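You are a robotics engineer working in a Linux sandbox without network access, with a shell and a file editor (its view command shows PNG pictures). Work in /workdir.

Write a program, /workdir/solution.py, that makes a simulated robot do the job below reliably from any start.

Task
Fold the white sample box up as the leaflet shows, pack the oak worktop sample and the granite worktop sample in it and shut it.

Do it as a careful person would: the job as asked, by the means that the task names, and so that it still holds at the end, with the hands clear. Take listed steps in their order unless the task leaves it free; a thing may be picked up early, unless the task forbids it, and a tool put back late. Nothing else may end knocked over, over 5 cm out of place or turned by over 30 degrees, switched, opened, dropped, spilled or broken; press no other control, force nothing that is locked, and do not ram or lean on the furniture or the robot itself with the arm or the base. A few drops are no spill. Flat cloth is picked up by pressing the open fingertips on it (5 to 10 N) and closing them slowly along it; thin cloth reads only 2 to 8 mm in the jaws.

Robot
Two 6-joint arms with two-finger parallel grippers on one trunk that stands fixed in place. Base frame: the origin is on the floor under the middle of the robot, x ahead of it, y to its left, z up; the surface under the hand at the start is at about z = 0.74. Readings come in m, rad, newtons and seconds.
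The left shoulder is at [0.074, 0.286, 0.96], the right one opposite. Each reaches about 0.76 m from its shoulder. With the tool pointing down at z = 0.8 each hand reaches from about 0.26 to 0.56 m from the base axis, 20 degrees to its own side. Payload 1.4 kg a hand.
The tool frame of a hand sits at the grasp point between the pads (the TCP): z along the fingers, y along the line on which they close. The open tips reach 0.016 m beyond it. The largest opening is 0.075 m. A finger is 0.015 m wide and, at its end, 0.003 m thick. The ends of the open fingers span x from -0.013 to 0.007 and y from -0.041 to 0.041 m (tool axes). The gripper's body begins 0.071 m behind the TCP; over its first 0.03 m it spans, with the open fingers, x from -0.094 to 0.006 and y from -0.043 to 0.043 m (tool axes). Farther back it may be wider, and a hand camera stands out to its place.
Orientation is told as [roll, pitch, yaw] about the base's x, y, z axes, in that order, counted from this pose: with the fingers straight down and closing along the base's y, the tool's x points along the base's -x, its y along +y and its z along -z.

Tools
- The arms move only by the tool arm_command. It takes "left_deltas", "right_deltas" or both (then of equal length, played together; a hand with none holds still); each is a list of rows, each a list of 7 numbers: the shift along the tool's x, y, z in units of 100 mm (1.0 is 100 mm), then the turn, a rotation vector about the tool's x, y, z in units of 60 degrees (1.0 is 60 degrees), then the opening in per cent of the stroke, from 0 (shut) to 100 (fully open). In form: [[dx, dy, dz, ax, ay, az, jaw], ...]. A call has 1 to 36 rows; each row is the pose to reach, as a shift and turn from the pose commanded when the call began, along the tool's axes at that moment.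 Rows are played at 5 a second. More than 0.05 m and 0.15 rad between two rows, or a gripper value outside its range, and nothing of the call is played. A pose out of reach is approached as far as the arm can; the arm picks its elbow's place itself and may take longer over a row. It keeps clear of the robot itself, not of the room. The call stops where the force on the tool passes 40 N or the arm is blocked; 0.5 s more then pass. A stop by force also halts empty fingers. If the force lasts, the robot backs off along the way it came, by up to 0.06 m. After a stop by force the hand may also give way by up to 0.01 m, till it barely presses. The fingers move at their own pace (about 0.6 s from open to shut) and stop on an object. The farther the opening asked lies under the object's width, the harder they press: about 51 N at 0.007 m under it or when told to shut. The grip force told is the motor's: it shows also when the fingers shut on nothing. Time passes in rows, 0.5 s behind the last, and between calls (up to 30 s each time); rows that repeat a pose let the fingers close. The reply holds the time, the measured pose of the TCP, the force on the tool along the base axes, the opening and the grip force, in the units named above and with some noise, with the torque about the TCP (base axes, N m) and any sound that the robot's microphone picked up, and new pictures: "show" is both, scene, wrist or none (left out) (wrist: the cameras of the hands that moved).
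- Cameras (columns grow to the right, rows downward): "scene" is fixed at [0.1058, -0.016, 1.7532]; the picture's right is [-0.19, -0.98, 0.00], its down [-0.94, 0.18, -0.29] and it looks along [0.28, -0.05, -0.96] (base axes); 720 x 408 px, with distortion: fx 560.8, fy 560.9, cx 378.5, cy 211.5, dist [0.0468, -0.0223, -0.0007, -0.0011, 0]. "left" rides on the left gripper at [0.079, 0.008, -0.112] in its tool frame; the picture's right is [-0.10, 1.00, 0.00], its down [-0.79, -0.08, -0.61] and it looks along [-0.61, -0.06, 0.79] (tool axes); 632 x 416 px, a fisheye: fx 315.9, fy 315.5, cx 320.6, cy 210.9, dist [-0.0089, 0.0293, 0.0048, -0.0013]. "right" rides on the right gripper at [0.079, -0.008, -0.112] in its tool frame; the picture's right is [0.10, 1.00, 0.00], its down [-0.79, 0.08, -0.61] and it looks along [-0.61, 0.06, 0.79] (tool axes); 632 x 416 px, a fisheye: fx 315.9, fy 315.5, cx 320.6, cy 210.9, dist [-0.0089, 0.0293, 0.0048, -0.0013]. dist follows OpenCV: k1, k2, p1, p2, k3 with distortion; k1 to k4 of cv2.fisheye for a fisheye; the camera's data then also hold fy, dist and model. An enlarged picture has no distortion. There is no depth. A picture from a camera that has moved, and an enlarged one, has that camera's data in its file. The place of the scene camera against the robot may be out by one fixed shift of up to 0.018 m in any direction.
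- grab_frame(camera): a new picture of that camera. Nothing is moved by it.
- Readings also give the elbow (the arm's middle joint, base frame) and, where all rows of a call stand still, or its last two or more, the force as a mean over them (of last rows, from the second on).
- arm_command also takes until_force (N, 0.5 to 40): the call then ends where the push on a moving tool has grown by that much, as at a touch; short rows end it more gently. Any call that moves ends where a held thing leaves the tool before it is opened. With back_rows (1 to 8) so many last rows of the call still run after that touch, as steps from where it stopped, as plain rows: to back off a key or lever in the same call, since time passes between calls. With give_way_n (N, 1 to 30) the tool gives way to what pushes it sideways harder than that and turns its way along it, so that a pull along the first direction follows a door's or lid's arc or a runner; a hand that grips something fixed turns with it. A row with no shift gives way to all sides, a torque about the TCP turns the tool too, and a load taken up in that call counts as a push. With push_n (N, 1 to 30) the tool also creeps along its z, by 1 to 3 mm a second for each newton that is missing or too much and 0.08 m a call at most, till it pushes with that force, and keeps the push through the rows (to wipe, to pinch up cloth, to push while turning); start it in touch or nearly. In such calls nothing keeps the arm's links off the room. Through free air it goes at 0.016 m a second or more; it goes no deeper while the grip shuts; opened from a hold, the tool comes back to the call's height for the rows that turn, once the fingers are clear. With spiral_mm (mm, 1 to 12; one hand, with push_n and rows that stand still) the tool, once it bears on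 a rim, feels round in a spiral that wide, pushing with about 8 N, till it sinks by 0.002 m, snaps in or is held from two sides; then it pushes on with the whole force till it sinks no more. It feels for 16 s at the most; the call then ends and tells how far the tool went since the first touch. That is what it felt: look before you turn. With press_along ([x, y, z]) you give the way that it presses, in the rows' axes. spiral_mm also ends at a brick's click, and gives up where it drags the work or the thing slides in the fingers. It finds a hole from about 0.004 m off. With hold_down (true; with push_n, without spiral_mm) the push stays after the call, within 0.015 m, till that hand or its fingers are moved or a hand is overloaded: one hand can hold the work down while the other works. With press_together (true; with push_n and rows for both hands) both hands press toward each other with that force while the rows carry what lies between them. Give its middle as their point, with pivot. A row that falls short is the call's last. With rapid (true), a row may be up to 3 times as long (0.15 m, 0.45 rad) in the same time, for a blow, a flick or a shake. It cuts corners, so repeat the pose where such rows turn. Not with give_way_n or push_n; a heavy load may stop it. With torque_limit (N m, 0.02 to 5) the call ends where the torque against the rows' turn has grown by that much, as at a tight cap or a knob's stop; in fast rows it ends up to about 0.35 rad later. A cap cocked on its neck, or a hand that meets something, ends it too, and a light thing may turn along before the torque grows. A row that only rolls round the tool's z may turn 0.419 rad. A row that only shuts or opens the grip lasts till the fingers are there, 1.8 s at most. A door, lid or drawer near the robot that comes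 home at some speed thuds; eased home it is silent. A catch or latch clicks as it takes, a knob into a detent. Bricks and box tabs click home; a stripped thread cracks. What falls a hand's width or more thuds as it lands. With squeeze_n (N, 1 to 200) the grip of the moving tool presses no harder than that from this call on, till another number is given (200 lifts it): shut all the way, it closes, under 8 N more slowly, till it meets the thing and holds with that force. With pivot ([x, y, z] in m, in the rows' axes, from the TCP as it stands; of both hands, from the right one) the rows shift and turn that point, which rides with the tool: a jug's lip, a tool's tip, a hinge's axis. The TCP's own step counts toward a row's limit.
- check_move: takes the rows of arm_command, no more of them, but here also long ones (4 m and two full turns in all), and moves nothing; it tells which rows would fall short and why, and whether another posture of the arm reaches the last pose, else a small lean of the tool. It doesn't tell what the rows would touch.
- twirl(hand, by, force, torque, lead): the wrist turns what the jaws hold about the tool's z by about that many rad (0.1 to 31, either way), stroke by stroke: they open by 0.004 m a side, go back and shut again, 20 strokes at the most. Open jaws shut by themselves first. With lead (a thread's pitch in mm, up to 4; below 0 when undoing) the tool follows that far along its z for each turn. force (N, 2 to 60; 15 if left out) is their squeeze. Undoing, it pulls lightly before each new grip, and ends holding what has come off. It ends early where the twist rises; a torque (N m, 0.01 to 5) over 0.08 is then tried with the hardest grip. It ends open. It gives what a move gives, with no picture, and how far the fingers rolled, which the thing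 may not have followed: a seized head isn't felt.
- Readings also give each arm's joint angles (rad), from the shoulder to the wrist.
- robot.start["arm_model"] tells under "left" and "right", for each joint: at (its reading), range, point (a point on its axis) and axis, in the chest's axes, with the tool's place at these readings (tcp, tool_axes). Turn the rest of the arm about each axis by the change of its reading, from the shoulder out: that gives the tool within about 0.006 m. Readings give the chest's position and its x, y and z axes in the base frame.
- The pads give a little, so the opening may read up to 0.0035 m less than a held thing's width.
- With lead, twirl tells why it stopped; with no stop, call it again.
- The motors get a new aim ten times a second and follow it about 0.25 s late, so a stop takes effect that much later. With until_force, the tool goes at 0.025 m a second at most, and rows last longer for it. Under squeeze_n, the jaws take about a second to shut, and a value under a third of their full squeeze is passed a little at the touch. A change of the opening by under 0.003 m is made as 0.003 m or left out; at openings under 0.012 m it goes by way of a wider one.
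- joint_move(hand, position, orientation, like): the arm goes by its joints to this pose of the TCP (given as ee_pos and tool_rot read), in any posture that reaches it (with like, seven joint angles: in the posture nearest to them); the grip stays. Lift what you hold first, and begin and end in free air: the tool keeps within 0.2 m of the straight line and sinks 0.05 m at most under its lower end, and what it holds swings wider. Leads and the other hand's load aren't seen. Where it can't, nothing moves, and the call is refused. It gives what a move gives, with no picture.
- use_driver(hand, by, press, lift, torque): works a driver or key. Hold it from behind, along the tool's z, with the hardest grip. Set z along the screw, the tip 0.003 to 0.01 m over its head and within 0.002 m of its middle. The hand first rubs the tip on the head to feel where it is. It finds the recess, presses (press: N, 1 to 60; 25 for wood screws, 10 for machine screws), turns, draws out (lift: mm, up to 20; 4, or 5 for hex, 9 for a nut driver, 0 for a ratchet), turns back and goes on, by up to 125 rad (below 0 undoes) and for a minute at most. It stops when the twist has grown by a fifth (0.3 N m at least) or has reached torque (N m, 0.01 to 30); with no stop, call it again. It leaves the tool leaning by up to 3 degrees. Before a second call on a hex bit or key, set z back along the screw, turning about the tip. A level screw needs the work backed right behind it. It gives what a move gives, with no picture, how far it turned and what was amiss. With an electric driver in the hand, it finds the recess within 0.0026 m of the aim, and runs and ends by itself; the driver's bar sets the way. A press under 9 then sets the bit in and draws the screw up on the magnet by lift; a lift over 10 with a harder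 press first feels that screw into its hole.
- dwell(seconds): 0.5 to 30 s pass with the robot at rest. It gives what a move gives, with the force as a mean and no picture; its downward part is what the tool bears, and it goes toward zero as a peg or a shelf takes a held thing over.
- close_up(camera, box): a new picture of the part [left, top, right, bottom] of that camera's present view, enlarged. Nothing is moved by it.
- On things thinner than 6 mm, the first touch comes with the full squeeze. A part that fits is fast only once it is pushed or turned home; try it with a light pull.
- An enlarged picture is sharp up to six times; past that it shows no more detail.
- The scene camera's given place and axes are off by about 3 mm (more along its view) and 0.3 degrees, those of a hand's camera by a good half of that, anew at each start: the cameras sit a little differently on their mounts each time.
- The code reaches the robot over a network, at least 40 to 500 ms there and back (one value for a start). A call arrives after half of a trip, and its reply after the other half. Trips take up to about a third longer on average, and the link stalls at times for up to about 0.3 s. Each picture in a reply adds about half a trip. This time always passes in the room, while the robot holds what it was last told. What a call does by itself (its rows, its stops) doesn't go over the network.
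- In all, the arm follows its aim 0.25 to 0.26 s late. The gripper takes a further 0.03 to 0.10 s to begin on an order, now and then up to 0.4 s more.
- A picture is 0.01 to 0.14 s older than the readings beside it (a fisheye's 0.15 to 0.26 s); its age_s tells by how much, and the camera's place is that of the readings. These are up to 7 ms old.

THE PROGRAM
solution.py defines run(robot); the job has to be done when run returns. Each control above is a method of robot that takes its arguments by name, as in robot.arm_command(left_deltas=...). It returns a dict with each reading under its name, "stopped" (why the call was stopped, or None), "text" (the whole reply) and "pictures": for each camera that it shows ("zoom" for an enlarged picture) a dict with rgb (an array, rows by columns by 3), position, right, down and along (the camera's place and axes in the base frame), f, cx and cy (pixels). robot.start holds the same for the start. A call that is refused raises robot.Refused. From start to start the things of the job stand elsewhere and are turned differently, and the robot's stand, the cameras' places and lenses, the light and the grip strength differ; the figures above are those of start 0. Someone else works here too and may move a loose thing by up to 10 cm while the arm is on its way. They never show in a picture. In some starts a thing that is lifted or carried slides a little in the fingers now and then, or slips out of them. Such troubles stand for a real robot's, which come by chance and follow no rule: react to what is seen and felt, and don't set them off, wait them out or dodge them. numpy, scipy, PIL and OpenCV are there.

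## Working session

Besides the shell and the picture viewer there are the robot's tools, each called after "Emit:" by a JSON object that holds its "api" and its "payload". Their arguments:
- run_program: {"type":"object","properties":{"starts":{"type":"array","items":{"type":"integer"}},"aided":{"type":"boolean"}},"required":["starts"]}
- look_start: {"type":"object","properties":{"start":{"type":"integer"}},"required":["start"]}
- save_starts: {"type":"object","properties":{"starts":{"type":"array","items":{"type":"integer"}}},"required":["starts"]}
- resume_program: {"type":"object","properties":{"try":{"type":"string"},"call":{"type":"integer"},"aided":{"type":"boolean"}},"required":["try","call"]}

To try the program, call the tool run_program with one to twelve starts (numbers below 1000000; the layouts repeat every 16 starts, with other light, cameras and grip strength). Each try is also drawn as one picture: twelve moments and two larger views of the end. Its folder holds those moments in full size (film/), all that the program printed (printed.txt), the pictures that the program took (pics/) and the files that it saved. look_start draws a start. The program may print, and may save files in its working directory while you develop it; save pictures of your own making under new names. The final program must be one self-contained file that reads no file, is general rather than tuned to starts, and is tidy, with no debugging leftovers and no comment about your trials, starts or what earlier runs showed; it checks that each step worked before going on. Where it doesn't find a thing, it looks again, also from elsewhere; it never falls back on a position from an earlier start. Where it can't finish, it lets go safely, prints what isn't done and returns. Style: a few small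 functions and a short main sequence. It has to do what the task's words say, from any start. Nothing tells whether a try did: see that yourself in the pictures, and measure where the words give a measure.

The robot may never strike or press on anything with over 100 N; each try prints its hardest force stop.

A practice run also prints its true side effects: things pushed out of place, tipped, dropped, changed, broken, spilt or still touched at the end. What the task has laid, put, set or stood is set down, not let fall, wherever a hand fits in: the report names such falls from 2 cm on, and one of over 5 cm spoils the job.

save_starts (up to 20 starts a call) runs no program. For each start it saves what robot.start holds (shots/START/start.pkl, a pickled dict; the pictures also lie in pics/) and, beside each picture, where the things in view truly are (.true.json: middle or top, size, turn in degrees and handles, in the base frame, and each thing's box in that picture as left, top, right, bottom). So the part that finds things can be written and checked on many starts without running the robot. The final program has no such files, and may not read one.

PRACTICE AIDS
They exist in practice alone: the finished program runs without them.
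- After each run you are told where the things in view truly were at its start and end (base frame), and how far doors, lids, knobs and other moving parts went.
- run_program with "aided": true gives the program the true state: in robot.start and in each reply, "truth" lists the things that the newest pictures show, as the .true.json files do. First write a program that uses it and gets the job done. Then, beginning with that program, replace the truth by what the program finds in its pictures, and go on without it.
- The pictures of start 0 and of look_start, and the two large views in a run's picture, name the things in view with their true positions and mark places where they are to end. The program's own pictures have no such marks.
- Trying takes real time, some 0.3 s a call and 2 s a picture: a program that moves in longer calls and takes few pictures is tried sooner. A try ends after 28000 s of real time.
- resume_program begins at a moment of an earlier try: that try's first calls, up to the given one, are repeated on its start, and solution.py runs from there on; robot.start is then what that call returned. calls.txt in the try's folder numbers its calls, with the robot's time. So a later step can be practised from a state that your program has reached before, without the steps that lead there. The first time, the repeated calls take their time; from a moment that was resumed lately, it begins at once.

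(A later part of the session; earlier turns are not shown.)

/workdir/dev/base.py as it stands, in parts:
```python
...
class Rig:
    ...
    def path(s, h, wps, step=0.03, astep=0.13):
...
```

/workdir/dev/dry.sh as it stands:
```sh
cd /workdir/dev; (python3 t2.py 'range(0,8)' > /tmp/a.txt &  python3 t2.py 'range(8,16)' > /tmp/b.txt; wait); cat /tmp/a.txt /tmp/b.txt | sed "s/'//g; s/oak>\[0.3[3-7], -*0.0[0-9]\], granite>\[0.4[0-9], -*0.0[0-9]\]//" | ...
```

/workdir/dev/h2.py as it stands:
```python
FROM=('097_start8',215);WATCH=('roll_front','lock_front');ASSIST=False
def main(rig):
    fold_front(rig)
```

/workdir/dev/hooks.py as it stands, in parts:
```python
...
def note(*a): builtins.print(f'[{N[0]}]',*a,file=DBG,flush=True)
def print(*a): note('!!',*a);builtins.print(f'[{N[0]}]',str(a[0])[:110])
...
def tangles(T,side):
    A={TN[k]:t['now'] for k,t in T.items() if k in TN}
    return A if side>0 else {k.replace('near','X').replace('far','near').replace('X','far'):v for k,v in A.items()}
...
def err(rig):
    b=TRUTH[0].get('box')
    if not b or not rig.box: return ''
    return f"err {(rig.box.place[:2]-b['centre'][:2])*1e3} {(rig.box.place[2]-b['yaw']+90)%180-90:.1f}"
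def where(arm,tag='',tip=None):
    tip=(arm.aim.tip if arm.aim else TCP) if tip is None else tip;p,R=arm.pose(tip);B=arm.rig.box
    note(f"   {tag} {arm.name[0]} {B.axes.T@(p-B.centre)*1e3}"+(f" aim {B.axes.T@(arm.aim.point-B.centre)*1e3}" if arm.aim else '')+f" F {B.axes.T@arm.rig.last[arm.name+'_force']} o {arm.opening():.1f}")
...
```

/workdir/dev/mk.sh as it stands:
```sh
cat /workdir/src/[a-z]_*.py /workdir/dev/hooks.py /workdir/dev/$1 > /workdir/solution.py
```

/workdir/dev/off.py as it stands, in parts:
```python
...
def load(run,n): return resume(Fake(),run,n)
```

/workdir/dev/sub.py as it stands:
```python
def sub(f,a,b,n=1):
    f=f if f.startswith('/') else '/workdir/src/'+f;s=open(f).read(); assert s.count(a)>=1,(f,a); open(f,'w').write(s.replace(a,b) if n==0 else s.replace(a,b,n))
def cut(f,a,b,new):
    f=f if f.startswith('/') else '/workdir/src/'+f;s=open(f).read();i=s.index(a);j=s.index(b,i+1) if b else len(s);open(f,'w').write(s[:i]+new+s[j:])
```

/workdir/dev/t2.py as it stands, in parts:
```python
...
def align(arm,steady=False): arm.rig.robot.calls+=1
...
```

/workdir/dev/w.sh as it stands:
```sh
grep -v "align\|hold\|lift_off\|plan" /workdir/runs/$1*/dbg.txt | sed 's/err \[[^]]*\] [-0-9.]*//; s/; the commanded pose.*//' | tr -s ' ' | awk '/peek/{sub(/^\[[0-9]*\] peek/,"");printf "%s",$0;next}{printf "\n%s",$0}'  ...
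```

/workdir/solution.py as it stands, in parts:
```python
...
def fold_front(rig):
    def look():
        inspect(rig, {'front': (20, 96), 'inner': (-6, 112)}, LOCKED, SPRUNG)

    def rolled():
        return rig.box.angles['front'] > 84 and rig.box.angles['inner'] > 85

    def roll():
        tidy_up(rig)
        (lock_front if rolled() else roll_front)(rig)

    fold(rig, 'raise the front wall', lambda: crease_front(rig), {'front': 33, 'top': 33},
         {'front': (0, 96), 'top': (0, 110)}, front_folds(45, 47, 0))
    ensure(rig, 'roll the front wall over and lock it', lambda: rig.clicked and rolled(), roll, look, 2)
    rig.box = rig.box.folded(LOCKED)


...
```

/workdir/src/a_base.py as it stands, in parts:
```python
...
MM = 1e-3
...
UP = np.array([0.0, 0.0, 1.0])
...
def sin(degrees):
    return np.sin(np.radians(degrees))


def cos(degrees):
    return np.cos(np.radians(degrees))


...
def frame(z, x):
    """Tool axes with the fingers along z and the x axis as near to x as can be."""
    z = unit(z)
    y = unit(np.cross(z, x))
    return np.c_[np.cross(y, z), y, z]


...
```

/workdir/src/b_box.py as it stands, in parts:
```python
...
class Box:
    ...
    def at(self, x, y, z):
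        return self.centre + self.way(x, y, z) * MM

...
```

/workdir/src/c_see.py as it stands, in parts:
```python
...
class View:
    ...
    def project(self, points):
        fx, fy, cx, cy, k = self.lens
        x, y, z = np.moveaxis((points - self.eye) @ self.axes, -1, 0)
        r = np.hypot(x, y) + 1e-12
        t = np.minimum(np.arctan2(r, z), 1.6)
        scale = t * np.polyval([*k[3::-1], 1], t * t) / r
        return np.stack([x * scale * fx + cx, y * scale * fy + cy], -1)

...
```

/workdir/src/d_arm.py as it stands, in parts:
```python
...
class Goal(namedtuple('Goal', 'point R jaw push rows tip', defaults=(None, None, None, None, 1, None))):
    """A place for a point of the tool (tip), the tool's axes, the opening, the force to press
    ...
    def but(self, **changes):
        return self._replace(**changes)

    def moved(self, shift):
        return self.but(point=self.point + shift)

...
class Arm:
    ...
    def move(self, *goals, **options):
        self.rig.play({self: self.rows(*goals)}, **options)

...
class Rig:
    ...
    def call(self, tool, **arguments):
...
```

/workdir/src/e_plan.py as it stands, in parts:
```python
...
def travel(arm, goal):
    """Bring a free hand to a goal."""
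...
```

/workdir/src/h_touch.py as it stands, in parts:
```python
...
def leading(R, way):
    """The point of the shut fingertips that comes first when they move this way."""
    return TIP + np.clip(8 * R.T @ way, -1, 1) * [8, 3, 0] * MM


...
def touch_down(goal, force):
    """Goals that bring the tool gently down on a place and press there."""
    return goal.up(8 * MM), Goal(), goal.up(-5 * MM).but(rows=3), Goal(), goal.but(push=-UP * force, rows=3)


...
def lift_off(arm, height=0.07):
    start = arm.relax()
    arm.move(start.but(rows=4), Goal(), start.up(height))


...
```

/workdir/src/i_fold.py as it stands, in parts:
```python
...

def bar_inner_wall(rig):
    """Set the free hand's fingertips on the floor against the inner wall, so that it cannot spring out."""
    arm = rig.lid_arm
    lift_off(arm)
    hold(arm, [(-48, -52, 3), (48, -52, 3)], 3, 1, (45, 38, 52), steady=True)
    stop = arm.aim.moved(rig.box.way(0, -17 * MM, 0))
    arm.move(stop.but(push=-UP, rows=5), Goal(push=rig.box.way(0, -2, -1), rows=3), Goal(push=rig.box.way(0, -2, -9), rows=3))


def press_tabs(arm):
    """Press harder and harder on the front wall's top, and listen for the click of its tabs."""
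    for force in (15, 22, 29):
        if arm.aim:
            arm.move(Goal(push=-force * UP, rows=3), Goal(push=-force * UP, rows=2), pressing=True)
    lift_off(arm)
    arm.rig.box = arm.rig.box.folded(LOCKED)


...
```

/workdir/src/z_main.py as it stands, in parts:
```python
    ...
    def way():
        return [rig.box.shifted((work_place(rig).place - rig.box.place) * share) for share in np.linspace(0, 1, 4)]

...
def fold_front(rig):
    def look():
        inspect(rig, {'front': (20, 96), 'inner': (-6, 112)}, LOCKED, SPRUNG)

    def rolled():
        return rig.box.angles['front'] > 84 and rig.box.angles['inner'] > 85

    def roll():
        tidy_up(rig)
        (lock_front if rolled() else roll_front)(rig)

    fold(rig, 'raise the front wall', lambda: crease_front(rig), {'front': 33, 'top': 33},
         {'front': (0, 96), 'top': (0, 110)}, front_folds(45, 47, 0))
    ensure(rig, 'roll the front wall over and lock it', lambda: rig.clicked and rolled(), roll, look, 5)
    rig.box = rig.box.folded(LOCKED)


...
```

```bash
cd /workdir && cat > /tmp/p.py <<'E'
import sys;sys.path.insert(0,'/workdir/dev')
from sub import *
cut('i_fold.py','def bar_inner_wall','def press_tabs','''def bar_inner_wall(rig):
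    """Set the free hand's fingertips on the floor against a tab, so that the inner wall cannot spring out."""
    arm, box = rig.lid_arm, rig.box
    R = frame(box.way(0, -sin(55), -cos(55)), box.way(-1, 0, 0))
    start = Goal(box.at(-48, -25, 3), R, 0, tip=leading(R, -UP))
    lift_off(arm)
    travel(arm, start.moved(box.way(0, 0.02, 0.06)))
    align(arm, steady=True)
    arm.move(*touch_down(start, 1), Goal(box.at(-48, -68, 3), push=-UP, rows=7),
             Goal(push=box.way(0, -2.5, -1), rows=3), Goal(push=box.way(0, -2.5, -9), rows=4))


''')
E
python /tmp/p.py; sed -i 's/roll, look, 5)/roll, look, 2)/' src/z_main.py; sh dev/mk.sh h2.py; sed -i 's/roll, look, 2)/roll, look, 5)/' src/z_main.py; sh dev/dry.sh > /tmp/dry.txt &
```

```text
(no output)
```

Emit:
{"api": "resume_program", "payload": {"try": "097_start8", "call": 215, "aided": true}}

```text
start 8: the program ran to its end; ended at 721 s after 57 calls; force stops 0; side effects: none; picture: runs/104_start8/film.png
truly, at the start (base frame, m): white sample box middle [0.435, -0.031, 0.741], turned 4.0 degrees; oak worktop sample middle [0.518, 0.355, 0.75], turned 154.0 degrees; white sample box inside top [0.435, -0.03, 0.743], turned 4.0 degrees; granite worktop sample middle [0.533, -0.407, 0.75], turned 36.0 degrees; white sample box left lid wing middle [0.321, 0.162, 0.741], turned to 0.0 degrees (shut 90.0, open 0.0); white sample box left front ear middle [0.331, -0.141, 0.741], turned to -0.0 degrees (shut 90.0, open 0.0); white sample box lid middle [0.421, 0.165, 0.741], turned to 0.0 degrees (shut 90.0, open 0.0); white sample box lid flap middle [0.415, 0.257, 0.741], turned to 0.0 degrees (shut 90.0, open 0.0); white sample box inner wall middle [0.446, -0.188, 0.741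], turned to 0.0 degrees (shut 90.0, open 0.0); white sample box wall top middle [0.444, -0.16, 0.741], turned to -0.0 degrees (shut 90.0, open 0.0); white sample box left back ear middle [0.317, 0.061, 0.741], turned to 0.0 degrees (shut 90.0, open 0.0); white sample box back wall middle [0.428, 0.07, 0.741], turned to -0.0 degrees (shut 90.0, open 0.0); white sample box front wall middle [0.442, -0.132, 0.741], turned to -0.0 degrees (shut 90.0, open 0.0); white sample box left side middle [0.324, -0.039, 0.741], turned to 0.0 degrees (shut 90.0, open 0.0); white sample box right lid wing middle [0.521, 0.176, 0.741], turned to 0.0 degrees (shut 90.0, open 0.0); white sample box right back ear middle [0.539, 0.077, 0.741], turned to 0.0 degrees (shut 90.0, open 0.0)
truly, at the end (base frame, m): white sample box middle [0.386, -0.042, 0.742], turned 2.0 degrees; oak worktop sample middle [0.518, 0.355, 0.75], turned 154.0 degrees; white sample box inside top [0.386, -0.04, 0.743], turned 2.0 degrees; granite worktop sample middle [0.533, -0.407, 0.75], turned 36.0 degrees; white sample box wall top middle [0.388, -0.115, 0.792], turned to 70.3 degrees (shut 90.0, open 0.0); white sample box inner wall middle [0.388, -0.11, 0.769], turned to 106.4 degrees (shut 90.0, open 0.0); white sample box front wall middle [0.388, -0.118, 0.766], turned to 89.6 degrees (shut 90.0, open 0.0); white sample box left side middle [0.299, -0.044, 0.766], turned to 88.4 degrees (shut 90.0, open 0.0); white sample box left back ear middle [0.289, 0.055, 0.766], turned to -14.4 degrees (shut 90.0, open 0.0); white sample box right side middle [0.473, -0.039, 0.766], turned to 88.3 degrees (shut 90.0, open 0.0); white sample box back wall middle [0.383, 0.06, 0.741], turned to -0.0 degrees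 (shut 90.0, open 0.0); white sample box lid flap middle [0.377, 0.247, 0.742], turned to 0.1 degrees (shut 90.0, open 0.0); white sample box right back ear middle [0.476, 0.061, 0.766], turned to -11.8 degrees (shut 90.0, open 0.0); white sample box left lid wing middle [0.279, 0.156, 0.742], turned to 0.1 degrees (shut 90.0, open 0.0); white sample box lid middle [0.38, 0.156, 0.741], turned to 0.0 degrees (shut 90.0, open 0.0); white sample box right lid wing middle [0.48, 0.162, 0.742], turned to 0.2 degrees (shut 90.0, open 0.0)
truly, parts that move: white sample box left lid wing turns from 90 (shut) to 0 (open) degrees: 0 at the start, 0 to 0.1 on the way, 0.1 at the end; white sample box left front ear turns from 90 (shut) to 0 (open) degrees: -0 at the start, -0 to 92.6 on the way, 89.6 at the end; white sample box lid turns from 90 (shut) to 0 (open) degrees: 0 at the start, 0 to 0.7 on the way, 0 at the end; white sample box lid flap turns from 90 (shut) to 0 (open) degrees: 0 at the start, 0 to 0.1 on the way, 0.1 at the end; white sample box inner wall turns from 90 (shut) to 0 (open) degrees: 0 at the start, 0 to 110.1 on the way, 106.4 at the end; white sample box wall top turns from 90 (shut) to 0 (open) degrees: -0 at the start, -0 to 98.3 on the way, 70.3 at the end; white sample box left back ear turns from 90 (shut) to 0 (open) degrees: 0 at the start, -14.4 to 0 on the way, -14.4 at the end; white sample box back wall turns from 90 (shut) to 0 (open) degrees: -0 at the start, -1 to 0.1 on the way, -0 at the end
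[272] END could not roll the front wall over and lock it
```

```bash
cd /workdir && sh dev/w.sh 104 | tail -42; cat /tmp/dry.txt
```

```text
 
[223] roll_front r [ -3. -83.5 20.6] aim [ -0. -82.7 23.6] F [-0.3 -1.8 5.3] o 47.2 top=75.9 front=89.1 inner=6.3 nfe=92.4 ffe=95.7
[225] STOP stopped in row 10 (right hand): the held thing left the tool
[226] roll_front r [ -3.8 -76.8 23.7] aim [ -0. -78. 24.4] F [-0.3 -3.1 8. ] o 31.2 top=98.2 inner=34.3 front=90.6 ffe=92.0 ns=90.6 fs=90.6
[228] roll_front r [ -4.2 -78.1 23.3] aim [ -0. -78. 24.4] F [-3.6 -7.3 8.4] o 24.1 inner=56.8
[230] roll_front r [ -3.6 -75.1 24.3] aim [ -0. -78. 24.4] F [ 0.8 -2.7 3.7] o 16.8 top=81.8 inner=81.5
[232] roll_front r [ -2.8 -77.9 23.8] aim [ -0. -78. 24.4] F [2. 1.2 2.5] o 8.5 top=70.0 inner=110.1 nfe=89.6 ffe=89.6 ns=88.8 back=-1.0 fs=88.7 
[238] bar_inner_wall l [-49.5 -70.2 -0.8] aim [-48. -68. 3.] F [-1.4 3. 11.6] o 0.0 
[240] roll_front r [ -2.2 -75.9 67.1] aim [ -3.6 -77.2 69. ] F [ 1. -0.4 -1.5] o 21.8 top=69.7
[242] roll_front r [ -2.9 -78.6 51. ] aim [ -3.6 -77.2 54. ] F [-4. -2.4 8.9] o 3.6  
[246] press_tabs r [ -3.4 -77.5 51. ] aim [ -3.6 -77.2 54. ] F [-4. -3.2 11.4] o 3.6 
[248] press_tabs r [ -3.3 -78.3 50.2] aim [ -3.6 -77.2 54. ] F [-2.3 -1.6 17.1] o 3.6 
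[250] press_tabs r [ -3.4 -78.8 49.4] aim [ -3.6 -77.2 54. ] F [-1. -0.7 24.6] o 3.6  
[257] see front=89/90 top=55/70* inner=113/107* moved [ 0.4 -7.9 0.1] 0.90 0.78 
[262] press_tabs r [ -0.2 -70.5 51.9] aim [ -0. -71. 52.] F [-3.6 -0. 16.3] o 0.0 
[264] press_tabs r [ -0.4 -70.8 51.5] aim [ -0. -71. 52.] F [-0.3 1. 21.4] o 0.0 
[266] press_tabs r [ -0.9 -71.4 49.9] aim [ -0. -71. 52.] F [-2.1 -0. 28.9] o 0.0  
[272] see front=87/90 top=54/70* inner=109/106 moved [1.3 2.1 0.2] 0.90 0.77
[272] !! END could not roll the front wall over and lock it
[272] Traceback (most recent call last):
 File "solution.py", line 2036, in run
 try: main(rig)
 ~~~~^^^^^
 File "solution.py", line 2042, in main
 fold_front(rig)
 ~~~~~~~~~~^^^^^
 File "solution.py", line 1890, in fold_front
 ensure(rig, 'roll the front wall over and lock it', lambda: rig.clicked and rolled(), roll, look, 2)
 ~~~~~~^^^^^^^^^^^^^^^^^^^^^^^^^^^^^^^^^^^^^^^^^^^^^^^^^^^^^^^^^^^^^^^^^^^^^^^^^^^^^^^^^^^^^^^^^^^^^^
 File "solution.py", line 1801, in ensure
 raise Unfinished(f'could not {what}')
<run_path>.Unfinished: could not roll the front wall over and lock it

[272] real 74

0 ok [oak>[0.41, 0.38], fold_ear:0.7, oak>[0.33, -0.03], granite>[0.4, -0.03]] 349 4086 10
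fold the far back ear in: no way to reach it; looking again
1 no way to reach it [ensure, ensure, prepared_action, <lambda>, fold_ear, choose, choose] [granite>[0.45, -0.45], fold_ear:0.4, fold_ear:0.7, NO fold_ear] 181 2007 5
2 ok [oak>[0.42, 0.48], granite>[0.45, -0.44], fold_ear:0.7, ] 347 3955 10
3 ok [oak>[0.41, 0.38], fold_ear:0.7, ] 342 4036 10
4 ok [granite>[0.41, -0.46], fold_ear:0.7, oak>[0.33, -0.03], granite>[0.4, -0.03]] 344 3995 9
5 ok [oak>[0.41, 0.38], fold_ear:0.7, ] 341 4026 9
6 ok [oak>[0.41, 0.38], fold_ear:0.7, ] 341 4022 12
7 ok [oak>[0.41, 0.38], granite>[0.41, -0.46], fold_ear:0.7, ] 345 4085 11
8 ok [plan_stroke:0.5, fold_ear:0.7, ] 330 3967 9
9 ok [oak>[0.41, 0.38], fold_ear:0.7, ] 339 4003 10
10 ok [NO plan_stroke, oak>[0.41, 0.38], fold_ear:0.7, ] 340 3985 10
11 ok [oak>[0.41, 0.38], fold_ear:0.7, ] 339 3954 9
12 ok [oak>[0.41, 0.44], fold_ear:0.7, oak>[0.41, 0.03], granite>[0.34, 0.03]] 340 3977 9
13 ok [NO plan_stroke, granite>[0.45, -0.44], fold_ear:0.7, oak>[0.32, -0.03], granite>[0.39, -0.03]] 345 4073 9
14 ok [granite>[0.41, -0.46], fold_ear:0.7, ] 334 3907 11
pack the oak sample: no way to reach it; looking again
15 no way to reach it [carry, carry_sample, carry_sample, hover_over, plan_carry, choose, choose] [granite>[0.41, -0.45], fold_ear:0.7, NO plan_carry] 291 3347 9
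```

```bash
cd /workdir && cat > dev/h2.py <<'E'
FROM=('104_start8',242);WATCH=()
def main(rig):
    a,b=rig.front_arm,rig.lid_arm;B=rig.box;K=[0]
    def st(tag,pic=False):
        r=rig.call('grab_frame',camera='scene');A=tangles(TRUTH[0],1);f,t,i=A['front'],A['top'],A['inner']
        note(tag,f,t,i,f"y={6.8*sin(t)+50*sin(180-t-i):.1f}",err(rig));where(a);where(b)
        if pic:
            v=b.look();px=v.project(np.array([B.at(48,-69,3)]))[0];box=[int(px[0]-80),int(px[1]-50),int(px[0]+80),int(px[1]+50)]
            try: cv2.imwrite(f'z{K[0]}.png',robot_.close_up(camera=b.name,box=np.clip(box,0,[631,415,631,415]).tolist())['pictures']['zoom']['rgb'][...,::-1])
            except Exception as e: note(e)
            cv2.imwrite(f'w{K[0]}.png',v.rgb[...,::-1]);K[0]+=1
    robot_=rig.robot
    def go(arm,y,F,r=3): arm.move(Goal(push=B.way(0,y,-F),rows=r),Goal(push=B.way(0,y,-F),rows=3))
    st('start',True)
    go(a,0,6);go(b,-2.5,0);st('lift')
    go(b,-8,0);st('push8')
    go(b,0,0);st('push0')
    b.move(b.aim.moved(B.way(0,8*MM,2*MM)).but(push=None,rows=4));st('back',True)
    for F in (3,1,0,-1):
        go(a,0,F);st(f'P{F}')
    go(a,0,8);st('P8',True)
    b.move(b.aim.moved(B.way(0,-8*MM,0)).but(rows=4));st('touch')
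    for y in (3,6,9,12,15):
        go(b,-y,0);st(f'push{y}')
        if rig.clicked: break
    go(a,0,25);st('P25',True)
E
sh dev/mk.sh h2.py
```

```text
(no output)
```

Emit:
{"api": "resume_program", "payload": {"try": "104_start8", "call": 242, "aided": true}}

```text
start 8: the program ran to its end; ended at 715 s after 42 calls; force stops 0; side effects: sample box inner is still touched; picture: runs/105_start8/film.png
truly, at the start (base frame, m): white sample box middle [0.435, -0.031, 0.741], turned 4.0 degrees; oak worktop sample middle [0.518, 0.355, 0.75], turned 154.0 degrees; white sample box inside top [0.435, -0.03, 0.743], turned 4.0 degrees; granite worktop sample middle [0.533, -0.407, 0.75], turned 36.0 degrees; white sample box left lid wing middle [0.321, 0.162, 0.741], turned to 0.0 degrees (shut 90.0, open 0.0); white sample box left front ear middle [0.331, -0.141, 0.741], turned to -0.0 degrees (shut 90.0, open 0.0); white sample box lid middle [0.421, 0.165, 0.741], turned to 0.0 degrees (shut 90.0, open 0.0); white sample box lid flap middle [0.415, 0.257, 0.741], turned to 0.0 degrees (shut 90.0, open 0.0); white sample box inner wall middle [0.446, -0.188, 0.741], turned to 0.0 degrees (shut 90.0, open 0.0); white sample box wall top middle [0.444, -0.16, 0.741], turned to -0.0 degrees (shut 90.0, open 0.0); white sample box left back ear middle [0.317, 0.061, 0.741], turned to 0.0 degrees (shut 90.0, open 0.0); white sample box back wall middle [0.428, 0.07, 0.741], turned to -0.0 degrees (shut 90.0, open 0.0); white sample box front wall middle [0.442, -0.132, 0.741], turned to -0.0 degrees (shut 90.0, open 0.0); white sample box left side middle [0.324, -0.039, 0.741], turned to 0.0 degrees (shut 90.0, open 0.0); white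 sample box right lid wing middle [0.521, 0.176, 0.741], turned to 0.0 degrees (shut 90.0, open 0.0); white sample box right back ear middle [0.539, 0.077, 0.741], turned to 0.0 degrees (shut 90.0, open 0.0)
truly, at the end (base frame, m): white sample box middle [0.379, -0.062, 0.742], turned 11.0 degrees; oak worktop sample middle [0.518, 0.355, 0.75], turned 154.0 degrees; white sample box inside top [0.379, -0.06, 0.743], turned 11.0 degrees; granite worktop sample middle [0.533, -0.407, 0.75], turned 36.0 degrees; white sample box inner wall middle [0.393, -0.129, 0.769], turned to 106.6 degrees (shut 90.0, open 0.0); white sample box wall top middle [0.394, -0.134, 0.792], turned to 69.9 degrees (shut 90.0, open 0.0); white sample box front wall middle [0.395, -0.137, 0.766], turned to 89.6 degrees (shut 90.0, open 0.0); white sample box left front ear middle [0.337, -0.145, 0.767], turned to 89.6 degrees (shut 90.0, open 0.0); white sample box left side middle [0.294, -0.079, 0.766], turned to 88.3 degrees (shut 90.0, open 0.0); white sample box right side middle [0.465, -0.045, 0.766], turned to 88.3 degrees (shut 90.0, open 0.0); white sample box left back ear middle [0.268, 0.018, 0.766], turned to -14.4 degrees (shut 90.0, open 0.0); white sample box back wall middle [0.359, 0.037, 0.742], turned to -0.1 degrees (shut 90.0, open 0.0); white sample box right back ear middle [0.451, 0.055, 0.766], turned to -11.8 degrees (shut 90.0, open 0.0); white sample box lid middle [0.341, 0.132, 0.741], turned to 0.1 degrees (shut 90.0, open 0.0); white sample box left lid wing middle [0.241, 0.115, 0.742], turned to 0.1 degrees (shut 90.0, open 0.0); white sample box right lid wing middle [0.439, 0.154, 0.742], turned to 0.2 degrees (shut 90.0, open 0.0)
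truly, parts that move: white sample box left lid wing turns from 90 (shut) to 0 (open) degrees: 0 at the start, 0 to 0.1 on the way, 0.1 at the end; white sample box left front ear turns from 90 (shut) to 0 (open) degrees: -0 at the start, -0 to 92.6 on the way, 89.6 at the end; white sample box lid turns from 90 (shut) to 0 (open) degrees: 0 at the start, 0 to 0.7 on the way, 0.1 at the end; white sample box lid flap turns from 90 (shut) to 0 (open) degrees: 0 at the start, 0 to 0.1 on the way, 0.1 at the end; white sample box inner wall turns from 90 (shut) to 0 (open) degrees: 0 at the start, 0 to 110.1 on the way, 106.6 at the end; white sample box wall top turns from 90 (shut) to 0 (open) degrees: -0 at the start, -0 to 98.3 on the way, 69.9 at the end; white sample box left back ear turns from 90 (shut) to 0 (open) degrees: 0 at the start, -14.4 to 0 on the way, -14.4 at the end; white sample box back wall turns from 90 (shut) to 0 (open) degrees: -0 at the start, -1 to 0.1 on the way, -0.1 at the end
```

```bash
cd /workdir && cat runs/105*/dbg.txt | tr -s ' ' | sed 's/aim \[[^]]*\]//' | awk '/^\[[0-9]*\] [lr] /{sub(/^\[[0-9]*\]/,"");printf "%s",$0;next}{printf "\n%s",$0}' | cut -c1-200; python -c "
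import cv2,numpy as np,glob
d=glob.glob('runs/105*')[0]
I=[cv2.resize(cv2.imread(f),(632,416)) for f in [d+'/w0.png']+sorted(glob.glob(d+'/z?.png'))][:4]
cv2.imwrite('/tmp/a.png',np.vstack([np.hstack(I[:2]),np.hstack(I[2:4])]))"
```

```text
[243] start 89.8 69.7 108.3 y=8.1 err [2.7 9.2] -0.4 r [ -2.9 -78.6 51. ]  F [-4. -2.4 8.9] o 3.6 l [-49.8 -70.6 -0.7]  F [-0.5 1.4 9.6] o 0.0
[247] lift 89.8 69.7 108.1 y=8.3 err [2.7 9.2] -0.4 r [ -3.5 -76.8 52.2]  F [-0.8 -1.3 3.9] o 3.6 l [-50.6 -71.8 4.3]  F [ 3. -0.7 -2.7] o 0.0
[249] push8 89.8 69.8 108.1 y=8.2 err [ 5.7 13.2] -2.4 r [ -2.8 -79.7 52.1]  F [-0.5 -1.1 1.8] o 3.8 l [-45.7 -79.2 12.2]  F [ 0.3 3.1 -1.8] o 0.0
[251] push0 89.7 69.8 107.9 y=8.4 err [ 5.7 13.2] -2.4 r [ -2.7 -79.8 52.2]  F [-0.7 -0.4 3.6] o 3.6 l [-49.6 -67.6 2.6]  F [-0.6 -0.7 0.6] o 0.0
[253] back 89.7 69.9 107.8 y=8.4 err [ 5.7 12.2] -2.4 r [ -2.8 -79.7 52.2]  F [-1. -1.3 3.5] o 3.6 l [-50.5 -58.6 2.6]  F [ 0.9 -2.2 -0.1] o 0.0
[256] P3 89.7 69.8 107.8 y=8.5 err [ 5.7 12.2] -2.4 r [ -2.6 -80.2 52.4]  F [-3.3 -1.8 1.5] o 3.6 l [-50.5 -58.5 2.7]  F [ 1.8 -1.5 -2.3] o 0.0
[258] P1 89.7 69.8 107.7 y=8.6 err [ 5.7 12.2] -2.4 r [ -2.3 -76.5 53.8]  F [-2.1 -1.5 -0.5] o 3.6 l [-50.4 -58.4 2.8]  F [ 2.1 -1.8 -1.4] o 0.0
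[260] P0 89.7 69.9 107.6 y=8.6 err [ 5.7 12.2] -2.4 r [ -3.5 -77.2 53.3]  F [-0. -0.3 0.2] o 3.6 l [-50.5 -58.3 2.7]  F [ 1.5 -1.6 -2.3] o 0.0
[262] P-1 89.7 69.9 107.5 y=8.7 err [ 5.7 12.2] -2.4 r [ -2.4 -76.2 55. ]  F [-2.2 -1.1 -0.8] o 3.6 l [-50.5 -58.2 2.7]  F [ 1.6 -2.4 -1.5] o 0.0
[264] P8 89.6 70.4 106.9 y=8.8 err [ 5.7 12.2] -2.4 r [ -1.4 -76.8 51.8]  F [-2.3 -0.2 7.6] o 3.6 l [-50.5 -58.2 2.7]  F [ 1. -1.8 -3. ] o 0.0
[267] touch 89.6 70.3 106.7 y=9.0 err [ 5.7 12.2] -2.4 r [ -1.4 -76.8 51.8]  F [-1.3 -1. 7.3] o 3.6 l [-47.7 -67.9 2.6]  F [-1.5 2.1 1.7] o 0.0
[269] push3 89.6 70.3 106.5 y=9.2 err [ 5.7 12.2] -2.4 r [ -1.4 -76.8 51.8]  F [-1.3 -1.4 7.8] o 3.6 l [-48.6 -71.7 6.5]  F [ 0.9 -0.1 -2. ] o 0.0
[271] push6 89.7 70.0 106.7 y=9.3 err [ 5.7 12.2] -2.4 r [ -1.4 -76.8 51.8]  F [-1.8 -0.4 8.3] o 3.6 l [-43.4 -77.9 12.8]  F [ 0.5 1.6 -1.3] o 0.0
[273] push9 89.7 70.0 106.7 y=9.3 err [ 5.7 12.2] -2.4 r [ -1.4 -76.8 51.8]  F [-1.7 -0.4 8.3] o 3.6 l [-45.4 -78.2 13.1]  F [ 1.3 2. -2.5] o 0.0
[275] push12 89.7 70.0 106.7 y=9.3 err [ 7.7 16.2] -5.4 r [ -1.4 -79.4 51.9]  F [-1. -1.6 7.8] o 3.6 l [-49.7 -83.9 17.9]  F [ 0.3 3.3 -2.8] o 0.0
[277] push15 89.7 69.9 106.8 y=9.3 err [10.7 26.2] -9.4 r [ -3.5 -82.6 41.6]  F [-1.6 -0.5 2.6] o 3.6 l [-49.4 -97.5 30.1]  F [-1.6 2.4 0.6] o 0.0
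[279] P25 89.6 69.9 106.6 y=9.4 err [ 9.7 30.2] -9.4 r [ 0. -82.6 20.2]  F [-1.4 -0.7 6.2] o 3.5 l [-52.8 -94. 25.3]  F [-0.4 1.3 -1.4] o 0.0
[280] real 36
```

View /tmp/a.png

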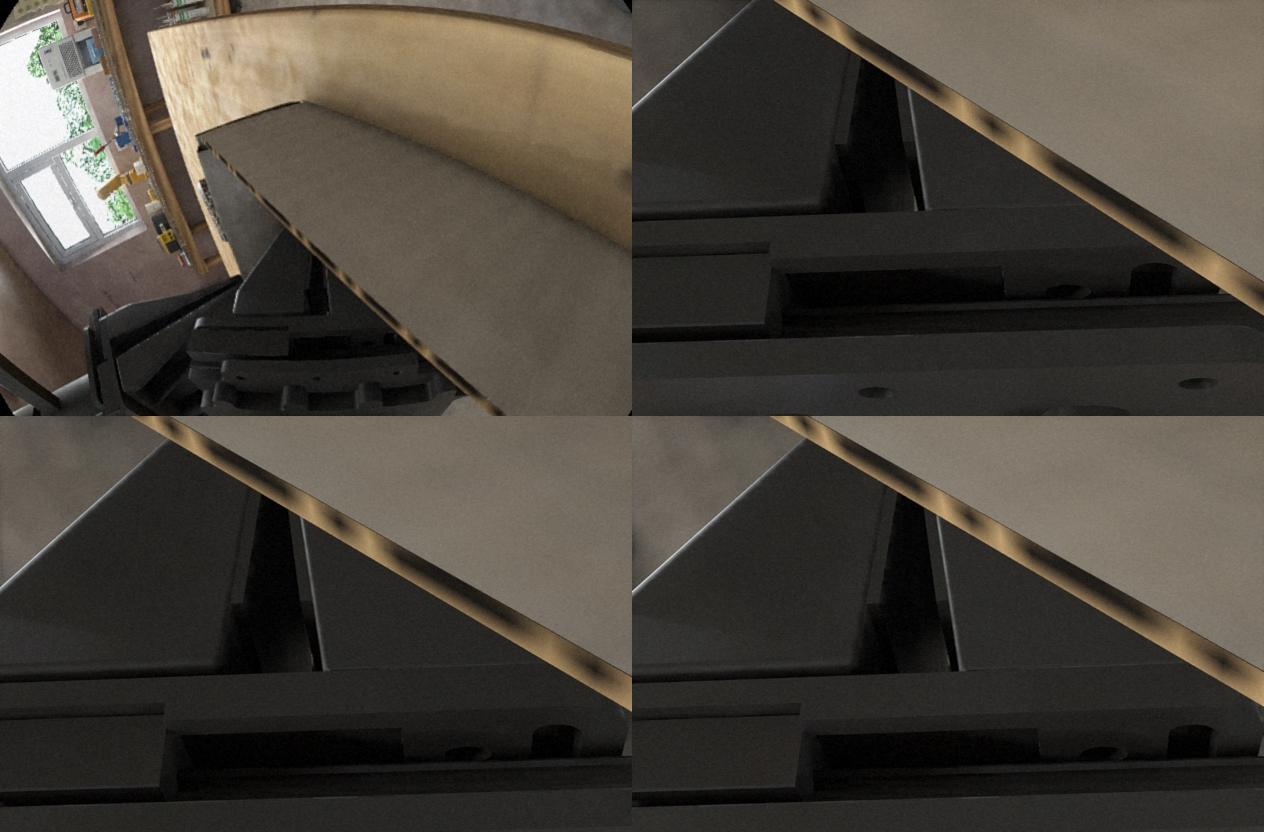

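```bash
cd /workdir && cat > /tmp/v.py <<'E'
import pickle
for d in pickle.load(open('/workdir/runs/097_start3/views.pkl','rb')):
    if 250<d['n']<275:
        T=d['truth'];print(d['n'],[(k,T[k]['now']) for k in('front wall','wall top','inner wall','left front ear','right front ear','left side','right side') if k in T])
T=d['truth']
print({k:T[k] for k in('inner wall','wall top')})
E
python /tmp/v.py | cut -c1-900; grep -l "click" runs/*/printed.txt runs/*/dbg.txt 2>/dev/null | tr '\n' ' '
```

```text
254 [('front wall', 89.6), ('wall top', 77.6), ('inner wall', 101.4), ('left front ear', 89.6), ('right front ear', 89.6), ('left side', 88.6), ('right side', 88.6)]
255 [('front wall', 89.6), ('wall top', 77.6), ('inner wall', 101.4), ('left front ear', 89.6), ('right front ear', 89.6), ('left side', 88.6), ('right side', 88.6)]
257 [('front wall', 89.6), ('wall top', 77.6), ('inner wall', 101.4), ('left front ear', 89.6), ('right front ear', 89.6), ('left side', 88.6), ('right side', 88.6)]
264 [('front wall', 89.5), ('wall top', 80.5), ('inner wall', 98.5), ('left front ear', 89.6), ('right front ear', 89.6), ('left side', 88.7), ('right side', 88.7)]
265 [('front wall', 89.5), ('wall top', 80.5), ('inner wall', 98.5), ('left front ear', 89.6), ('right front ear', 89.6), ('left side', 88.7), ('right side', 88.7)]
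267 [('front wall', 89.5), ('wall top', 80.5), ('inner wall', 98.5), ('left front ear', 89.6), ('right front ear', 89.6), ('left side', 88.7), ('right side', 88.7)]
271 [('front wall', 89.5), ('wall top', 80.6), ('inner wall', 98.5), ('left front ear', 89.6), ('right front ear', 89.6), ('left side', 88.7), ('right side', 88.7)]
{'inner wall': {'name': 'white sample box inner wall', 'centre': [0.402, -0.1, 0.767], 'handles': [[0.402, -0.1, 0.751]], 'moves': 'turns', 'axis': [-1.0, -0.07, 0.0], 'pivot': [0.402, -0.101, 0.792], 'now': 97.8, 'shut_open': [90.0, 0.0]}, 'wall top': {'name': 'white sample box wall top', 'centre': [0.402, -0.104, 0.791], 'moves': 'turns', 'axis': [-1.0, -0.07, 0.0], 'pivot': [0.402, -0.107, 0.79], 'now': 81.3, 'shut_open': [90.0, 0.0]}}
runs/063_start8/printed.txt runs/097_start3/dbg.txt runs/104_start8/dbg.txt 
```

```bash
cd /workdir && grep -n -B12 -A4 "click" runs/063_start8/printed.txt | cut -c1-220 | head -50; grep -n -i "inner=9[0-9]\|inner=10[0-9]" runs/0[4-9]*/printed.txt | cut -c1-200 | head -30
```

```text
1:SOUND ['heard: click, click'] []
2-[188] touch R tip [  0.8 -70.8  50.6] F [-0.1  0.5  4.6] rot [ 0.5 -0.3 -0.1] o 0.0
3-[189] 8 R tip [  0.1 -71.6  50.1] F [-0.5  0.   5.5] rot [ 0.1 -0.2  0.3] o 0.0
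4-[190]  moved [0. 0. 1.] 0 top=81.0 inner=98.1
5-[191] 15 R tip [  0.  -72.1  49.5] F [-0.3  1.4 11.2] rot [-0.1 -0.1 -0.1] o 0.0
runs/053_start8/printed.txt:18:[170]  moved [0. 0. 1.] 0 top=7 inner=105 front=91 lfe=91 rfe=91
runs/054_start8/printed.txt:4:[165]  moved [0. 0. 1.] 0 top=6 inner=90 front=76 rfe=87
runs/057_start8/printed.txt:19:[169]  moved [0. 0. 1.] 0 top=2 inner=99 front=92 lfe=104 rfe=103
runs/057_start8/printed.txt:21:[171]  moved [1. 1. 1.] 0 top=4 inner=101 front=92 lfe=104 rfe=102 ls=84
runs/057_start8/printed.txt:24:[173]  moved [1. 1. 1.] 0 top=2 inner=106 front=91 lfe=102 rfe=100 ls=85 rs=84
runs/060_start8/printed.txt:12:[207] free moved [ -2.6 -17.9  67. ] 0 tilt 11 inner=108.0 front=88.2 top=44.1 ls=87.8 lfe=89.4 back=-1.1 rs=87.8
runs/061_start8/printed.txt:6:[200]  moved [ 3.9 -4.1  1. ] 0 front=90.5 inner=108.7 top=68.7 lfe=90.0 ls=88.3 rs=88.3
runs/061_start8/printed.txt:9:[202]  moved [ 3.9 -4.1  1. ] 0 front=90.5 inner=108.6 top=68.8 lfe=90.0 ls=88.3 rs=88.3
runs/061_start8/printed.txt:12:[204]  moved [ 3.9 -4.1  1. ] 0 front=90.5 inner=108.5 top=68.9 lfe=90.0 ls=88.3 rs=88.3
runs/061_start8/printed.txt:15:[206]  moved [ 3.9 -4.1  1. ] 0 front=90.5 inner=108.2 top=69.0 lfe=90.0 ls=88.3 rs=88.3
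runs/061_start8/printed.txt:18:[208]  moved [ 3.9 -4.1  2. ] 0 front=90.4 inner=108.2 top=72.0 lfe=89.9 ls=88.5 rs=88.5
runs/061_start8/printed.txt:21:[210]  moved [ 3.9 -4.1  1. ] 0 front=90.3 inner=108.1 top=72.1 lfe=89.8 ls=88.5 rs=88.5
runs/062_start8/printed.txt:28:[178]  moved [-2.  -0.9  2. ] 0 tilt 1 top=72.3 inner=107.9 front=89.9 lid=1.5 lfe=89.6 rfe=89.6 ls=88.4 back=-2.0 rs=88.4
runs/062_start8/printed.txt:30:[180]  moved [-2.  -0.9  2. ] 0 top=72.6 inner=107.6 front=89.9 lfe=89.6 rfe=89.6 ls=88.5 rs=88.5
runs/062_start8/printed.txt:32:[182]  moved [-2.  -0.9  1. ] 0 inner=101.6 top=77.3 front=89.6 rfe=89.6 lfe=89.6 rs=88.6 ls=88.6
runs/062_start8/printed.txt:34:[184]  moved [-2.  -0.9  2. ] 0 inner=101.1 top=77.9 front=89.6 rfe=89.6 lfe=89.6 rs=88.6 ls=88.6
runs/062_start8/printed.txt:35:[186] free moved [-2.  -0.9  1. ] 0 top=78.3 inner=100.6 front=89.5 rfe=89.6 lfe=89.6 rs=88.6 ls=88.6
runs/063_start8/printed.txt:4:[190]  moved [0. 0. 1.] 0 top=81.0 inner=98.1
runs/063_start8/printed.txt:6:[192]  moved [0. 0. 1.] 0 top=81.0 inner=98.1
runs/063_start8/printed.txt:8:[194]  moved [0. 0. 1.] 0 top=84.9 inner=94.2
```

```bash
cd /workdir && sed -n '24,36p' runs/062_start8/printed.txt | cut -c1-220; echo; cat runs/061_start8/printed.txt | cut -c1-160 | head -24; cat runs/063_start8/printed.txt | cut -c1-160; grep -n "def roll_front" -A32 dev/lib*.py | cut -c1-220 | tail -36
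```

```text
STOPPED stopped in row 2 (right hand): the held thing left the tool; the comma
[175] want [  0.  -78.2  24.4] R tip [ -3.1 -75.5  24.3] F [ 0.8 -3.7  4.4] rot [1.4 0.9 0.1] o 15.8
[176]  moved [-2.  -0.9  1. ] 0 top=79.0 inner=86.2 front=90.5 lfe=90.6 rfe=90.4 ls=88.7 rs=88.8
[177] shut R tip [ -2.7 -76.8  24. ] F [ 2.5 -1.2  4.4] rot [1.  0.6 0.4] o 8.5
[178]  moved [-2.  -0.9  2. ] 0 tilt 1 top=72.3 inner=107.9 front=89.9 lid=1.5 lfe=89.6 rfe=89.6 ls=88.4 back=-2.0 rs=88.4
[179] shut R tip [ -3.  -76.8  23.2] F [-2.9 -3.9 10.5] rot [0.2 0.6 0.5] o 8.5
[180]  moved [-2.  -0.9  2. ] 0 top=72.6 inner=107.6 front=89.9 lfe=89.6 rfe=89.6 ls=88.5 rs=88.5
[181] shut R tip [  6.2 -76.1  21.8] F [-2.6 -2.1  2.3] rot [ 0.6 -1.3 -0.3] o 11.1
[182]  moved [-2.  -0.9  1. ] 0 inner=101.6 top=77.3 front=89.6 rfe=89.6 lfe=89.6 rs=88.6 ls=88.6
[183] shut R tip [  6.6 -71.8  21.8] F [-1.  -2.4  0.2] rot [ 1.5 -1.5  0.3] o 19.0
[184]  moved [-2.  -0.9  2. ] 0 inner=101.1 top=77.9 front=89.6 rfe=89.6 lfe=89.6 rs=88.6 ls=88.6
[186] free moved [-2.  -0.9  1. ] 0 top=78.3 inner=100.6 front=89.5 rfe=89.6 lfe=89.6 rs=88.6 ls=88.6

[197] 15 L tip [-56.2 -81.4  51.4] F [ 1.4 -1.4 15.7] rot [ 0.2 -1.4  0.2] o 0.0
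0.009 8.7
[198]  moved [ 3.9 -4.1  6. ] 0 tilt 3 front=90.5 inner=118.7 top=60.8 lfe=90.0 ls=88.0 rs=88.0
[199] 14.5 R tip [ -0.7 -76.6   8. ] F [ 0.7 -0.2 -1.3] rot [-0.3 -0.6 -0.3] o 11.1
0.0111 4.4
[200]  moved [ 3.9 -4.1  1. ] 0 front=90.5 inner=108.7 top=68.7 lfe=90.0 ls=88.3 rs=88.3
[201] 17 R tip [ -1.1 -75.9   8.2] F [ 0.6  1.3 -1.4] rot [-0.2 -0.7  0.4] o 11.9
0.0119 0.1
[202]  moved [ 3.9 -4.1  1. ] 0 front=90.5 inner=108.6 top=68.8 lfe=90.0 ls=88.3 rs=88.3
[203] 22 R tip [ -1.6 -76.2   9.5] F [ 0.3 -0.  -1.2] rot [-0.3 -0.3 -0.2] o 14.8
0.0148 0.0
[204]  moved [ 3.9 -4.1  1. ] 0 front=90.5 inner=108.5 top=68.9 lfe=90.0 ls=88.3 rs=88.3
[205] 30 R tip [ -1.3 -80.6   9.7] F [ 2.7 -0.6  0.1] rot [-0.9 -0.3  0.2] o 23.4
0.0234 0.0
[206]  moved [ 3.9 -4.1  1. ] 0 front=90.5 inner=108.2 top=69.0 lfe=90.0 ls=88.3 rs=88.3
[207] 0 R tip [ -2.5 -76.3   9.9] F [ 2.2 -1.   0. ] rot [-0.4 -0.2  0. ] o 9.1
0.0091 8.9
[208]  moved [ 3.9 -4.1  2. ] 0 front=90.4 inner=108.2 top=72.0 lfe=89.9 ls=88.5 rs=88.5
[209] 0 R tip [ -2.4 -76.7   9.8] F [ 1.  -0.3 -0.4] rot [-0.4 -0.2  0. ] o 8.4
0.0084 55.0
[210]  moved [ 3.9 -4.1  1. ] 0 front=90.3 inner=108.1 top=72.1 lfe=89.8 ls=88.5 rs=88.5
[213] free moved [2.1 1.9 2. ] 0 front=56.7 inner=72.6 top=40.4 rs=84.3
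SOUND ['heard: click, click'] []
[188] touch R tip [  0.8 -70.8  50.6] F [-0.1  0.5  4.6] rot [ 0.5 -0.3 -0.1] o 0.0
[189] 8 R tip [  0.1 -71.6  50.1] F [-0.5  0.   5.5] rot [ 0.1 -0.2  0.3] o 0.0
[190]  moved [0. 0. 1.] 0 top=81.0 inner=98.1
[191] 15 R tip [  0.  -72.1  49.5] F [-0.3  1.4 11.2] rot [-0.1 -0.1 -0.1] o 0.0
[192]  moved [0. 0. 1.] 0 top=81.0 inner=98.1
[193] 22 R tip [ -0.9 -72.4  48.2] F [-0.3  1.2 16.9] rot [-0.1  0.   0.3] o 0.0
[194]  moved [0. 0. 1.] 0 top=84.9 inner=94.2
[195] 29 R tip [ -3.8 -73.5  45.5] F [-1.4 -0.1 23.5] rot [-0.5  0.7  0.1] o 0.0
[196]  moved [0. 0. 1.] 0 top=89.4 inner=89.8
[198] free moved [0. 0. 2.] 0 top=90.0 inner=89.1
time_s: 393.8
left_ee_pos: [0.3924, 0.1781, 0.7579]
left_tool_rot: [-0.044, -0.309, -1.522]
left_force: [-0.1, 1.1, 12.9]
left_mean force: [-0.55, 1.27, 12.44]
left_ft_torque: [0.14, -0.04, -0.01]
left_opening: 0.0
left_grasp_force: 41.7
left_joint angles: [0.321, 0.604, 0.0, 1.969, 0.497, 1.267, -1.197]
left_elbow: [0.2209, 0.246, 1.177]
right_ee_pos: [0.4008, -0.1035, 0.8039]
right_tool_rot: [-0.028, 0.024, -1.489]
right_force: [-1.4, -0.1, 23.5]
right_mean force: [-1.24, 0.92, 23.57]
right_ft_torque: [-0.13, -0.1, 0.03]
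right_opening: 0.0
right_grasp_force: 41.9
right_joint angles: [0.403, 0.597, 0.0, 1.782, 0.782, 1.539, 1.892]
right_elbow: [0.215, -0.234, 1.1781]
right joints allow a turn about the tool's z of: [0.0, -4.014]
chest position: [-0.0004, 0.0001, 0.96]
chest axes: [[1.0, 0.0, 0.0005], [0.0, 1.0, -0.0001], [-0.0005, 0.0001, 1.0]]
['stopped', 'text', 'time_s', 'left_ee_pos', 'left_tool_rot', 'left_force', 'left_mean force', 'left_ft_torque', 'left_opening', 'left_grasp_force', 'left_joint
 resync [ 0.   0.4  0.9 -1.8  0.4  0.4]
```

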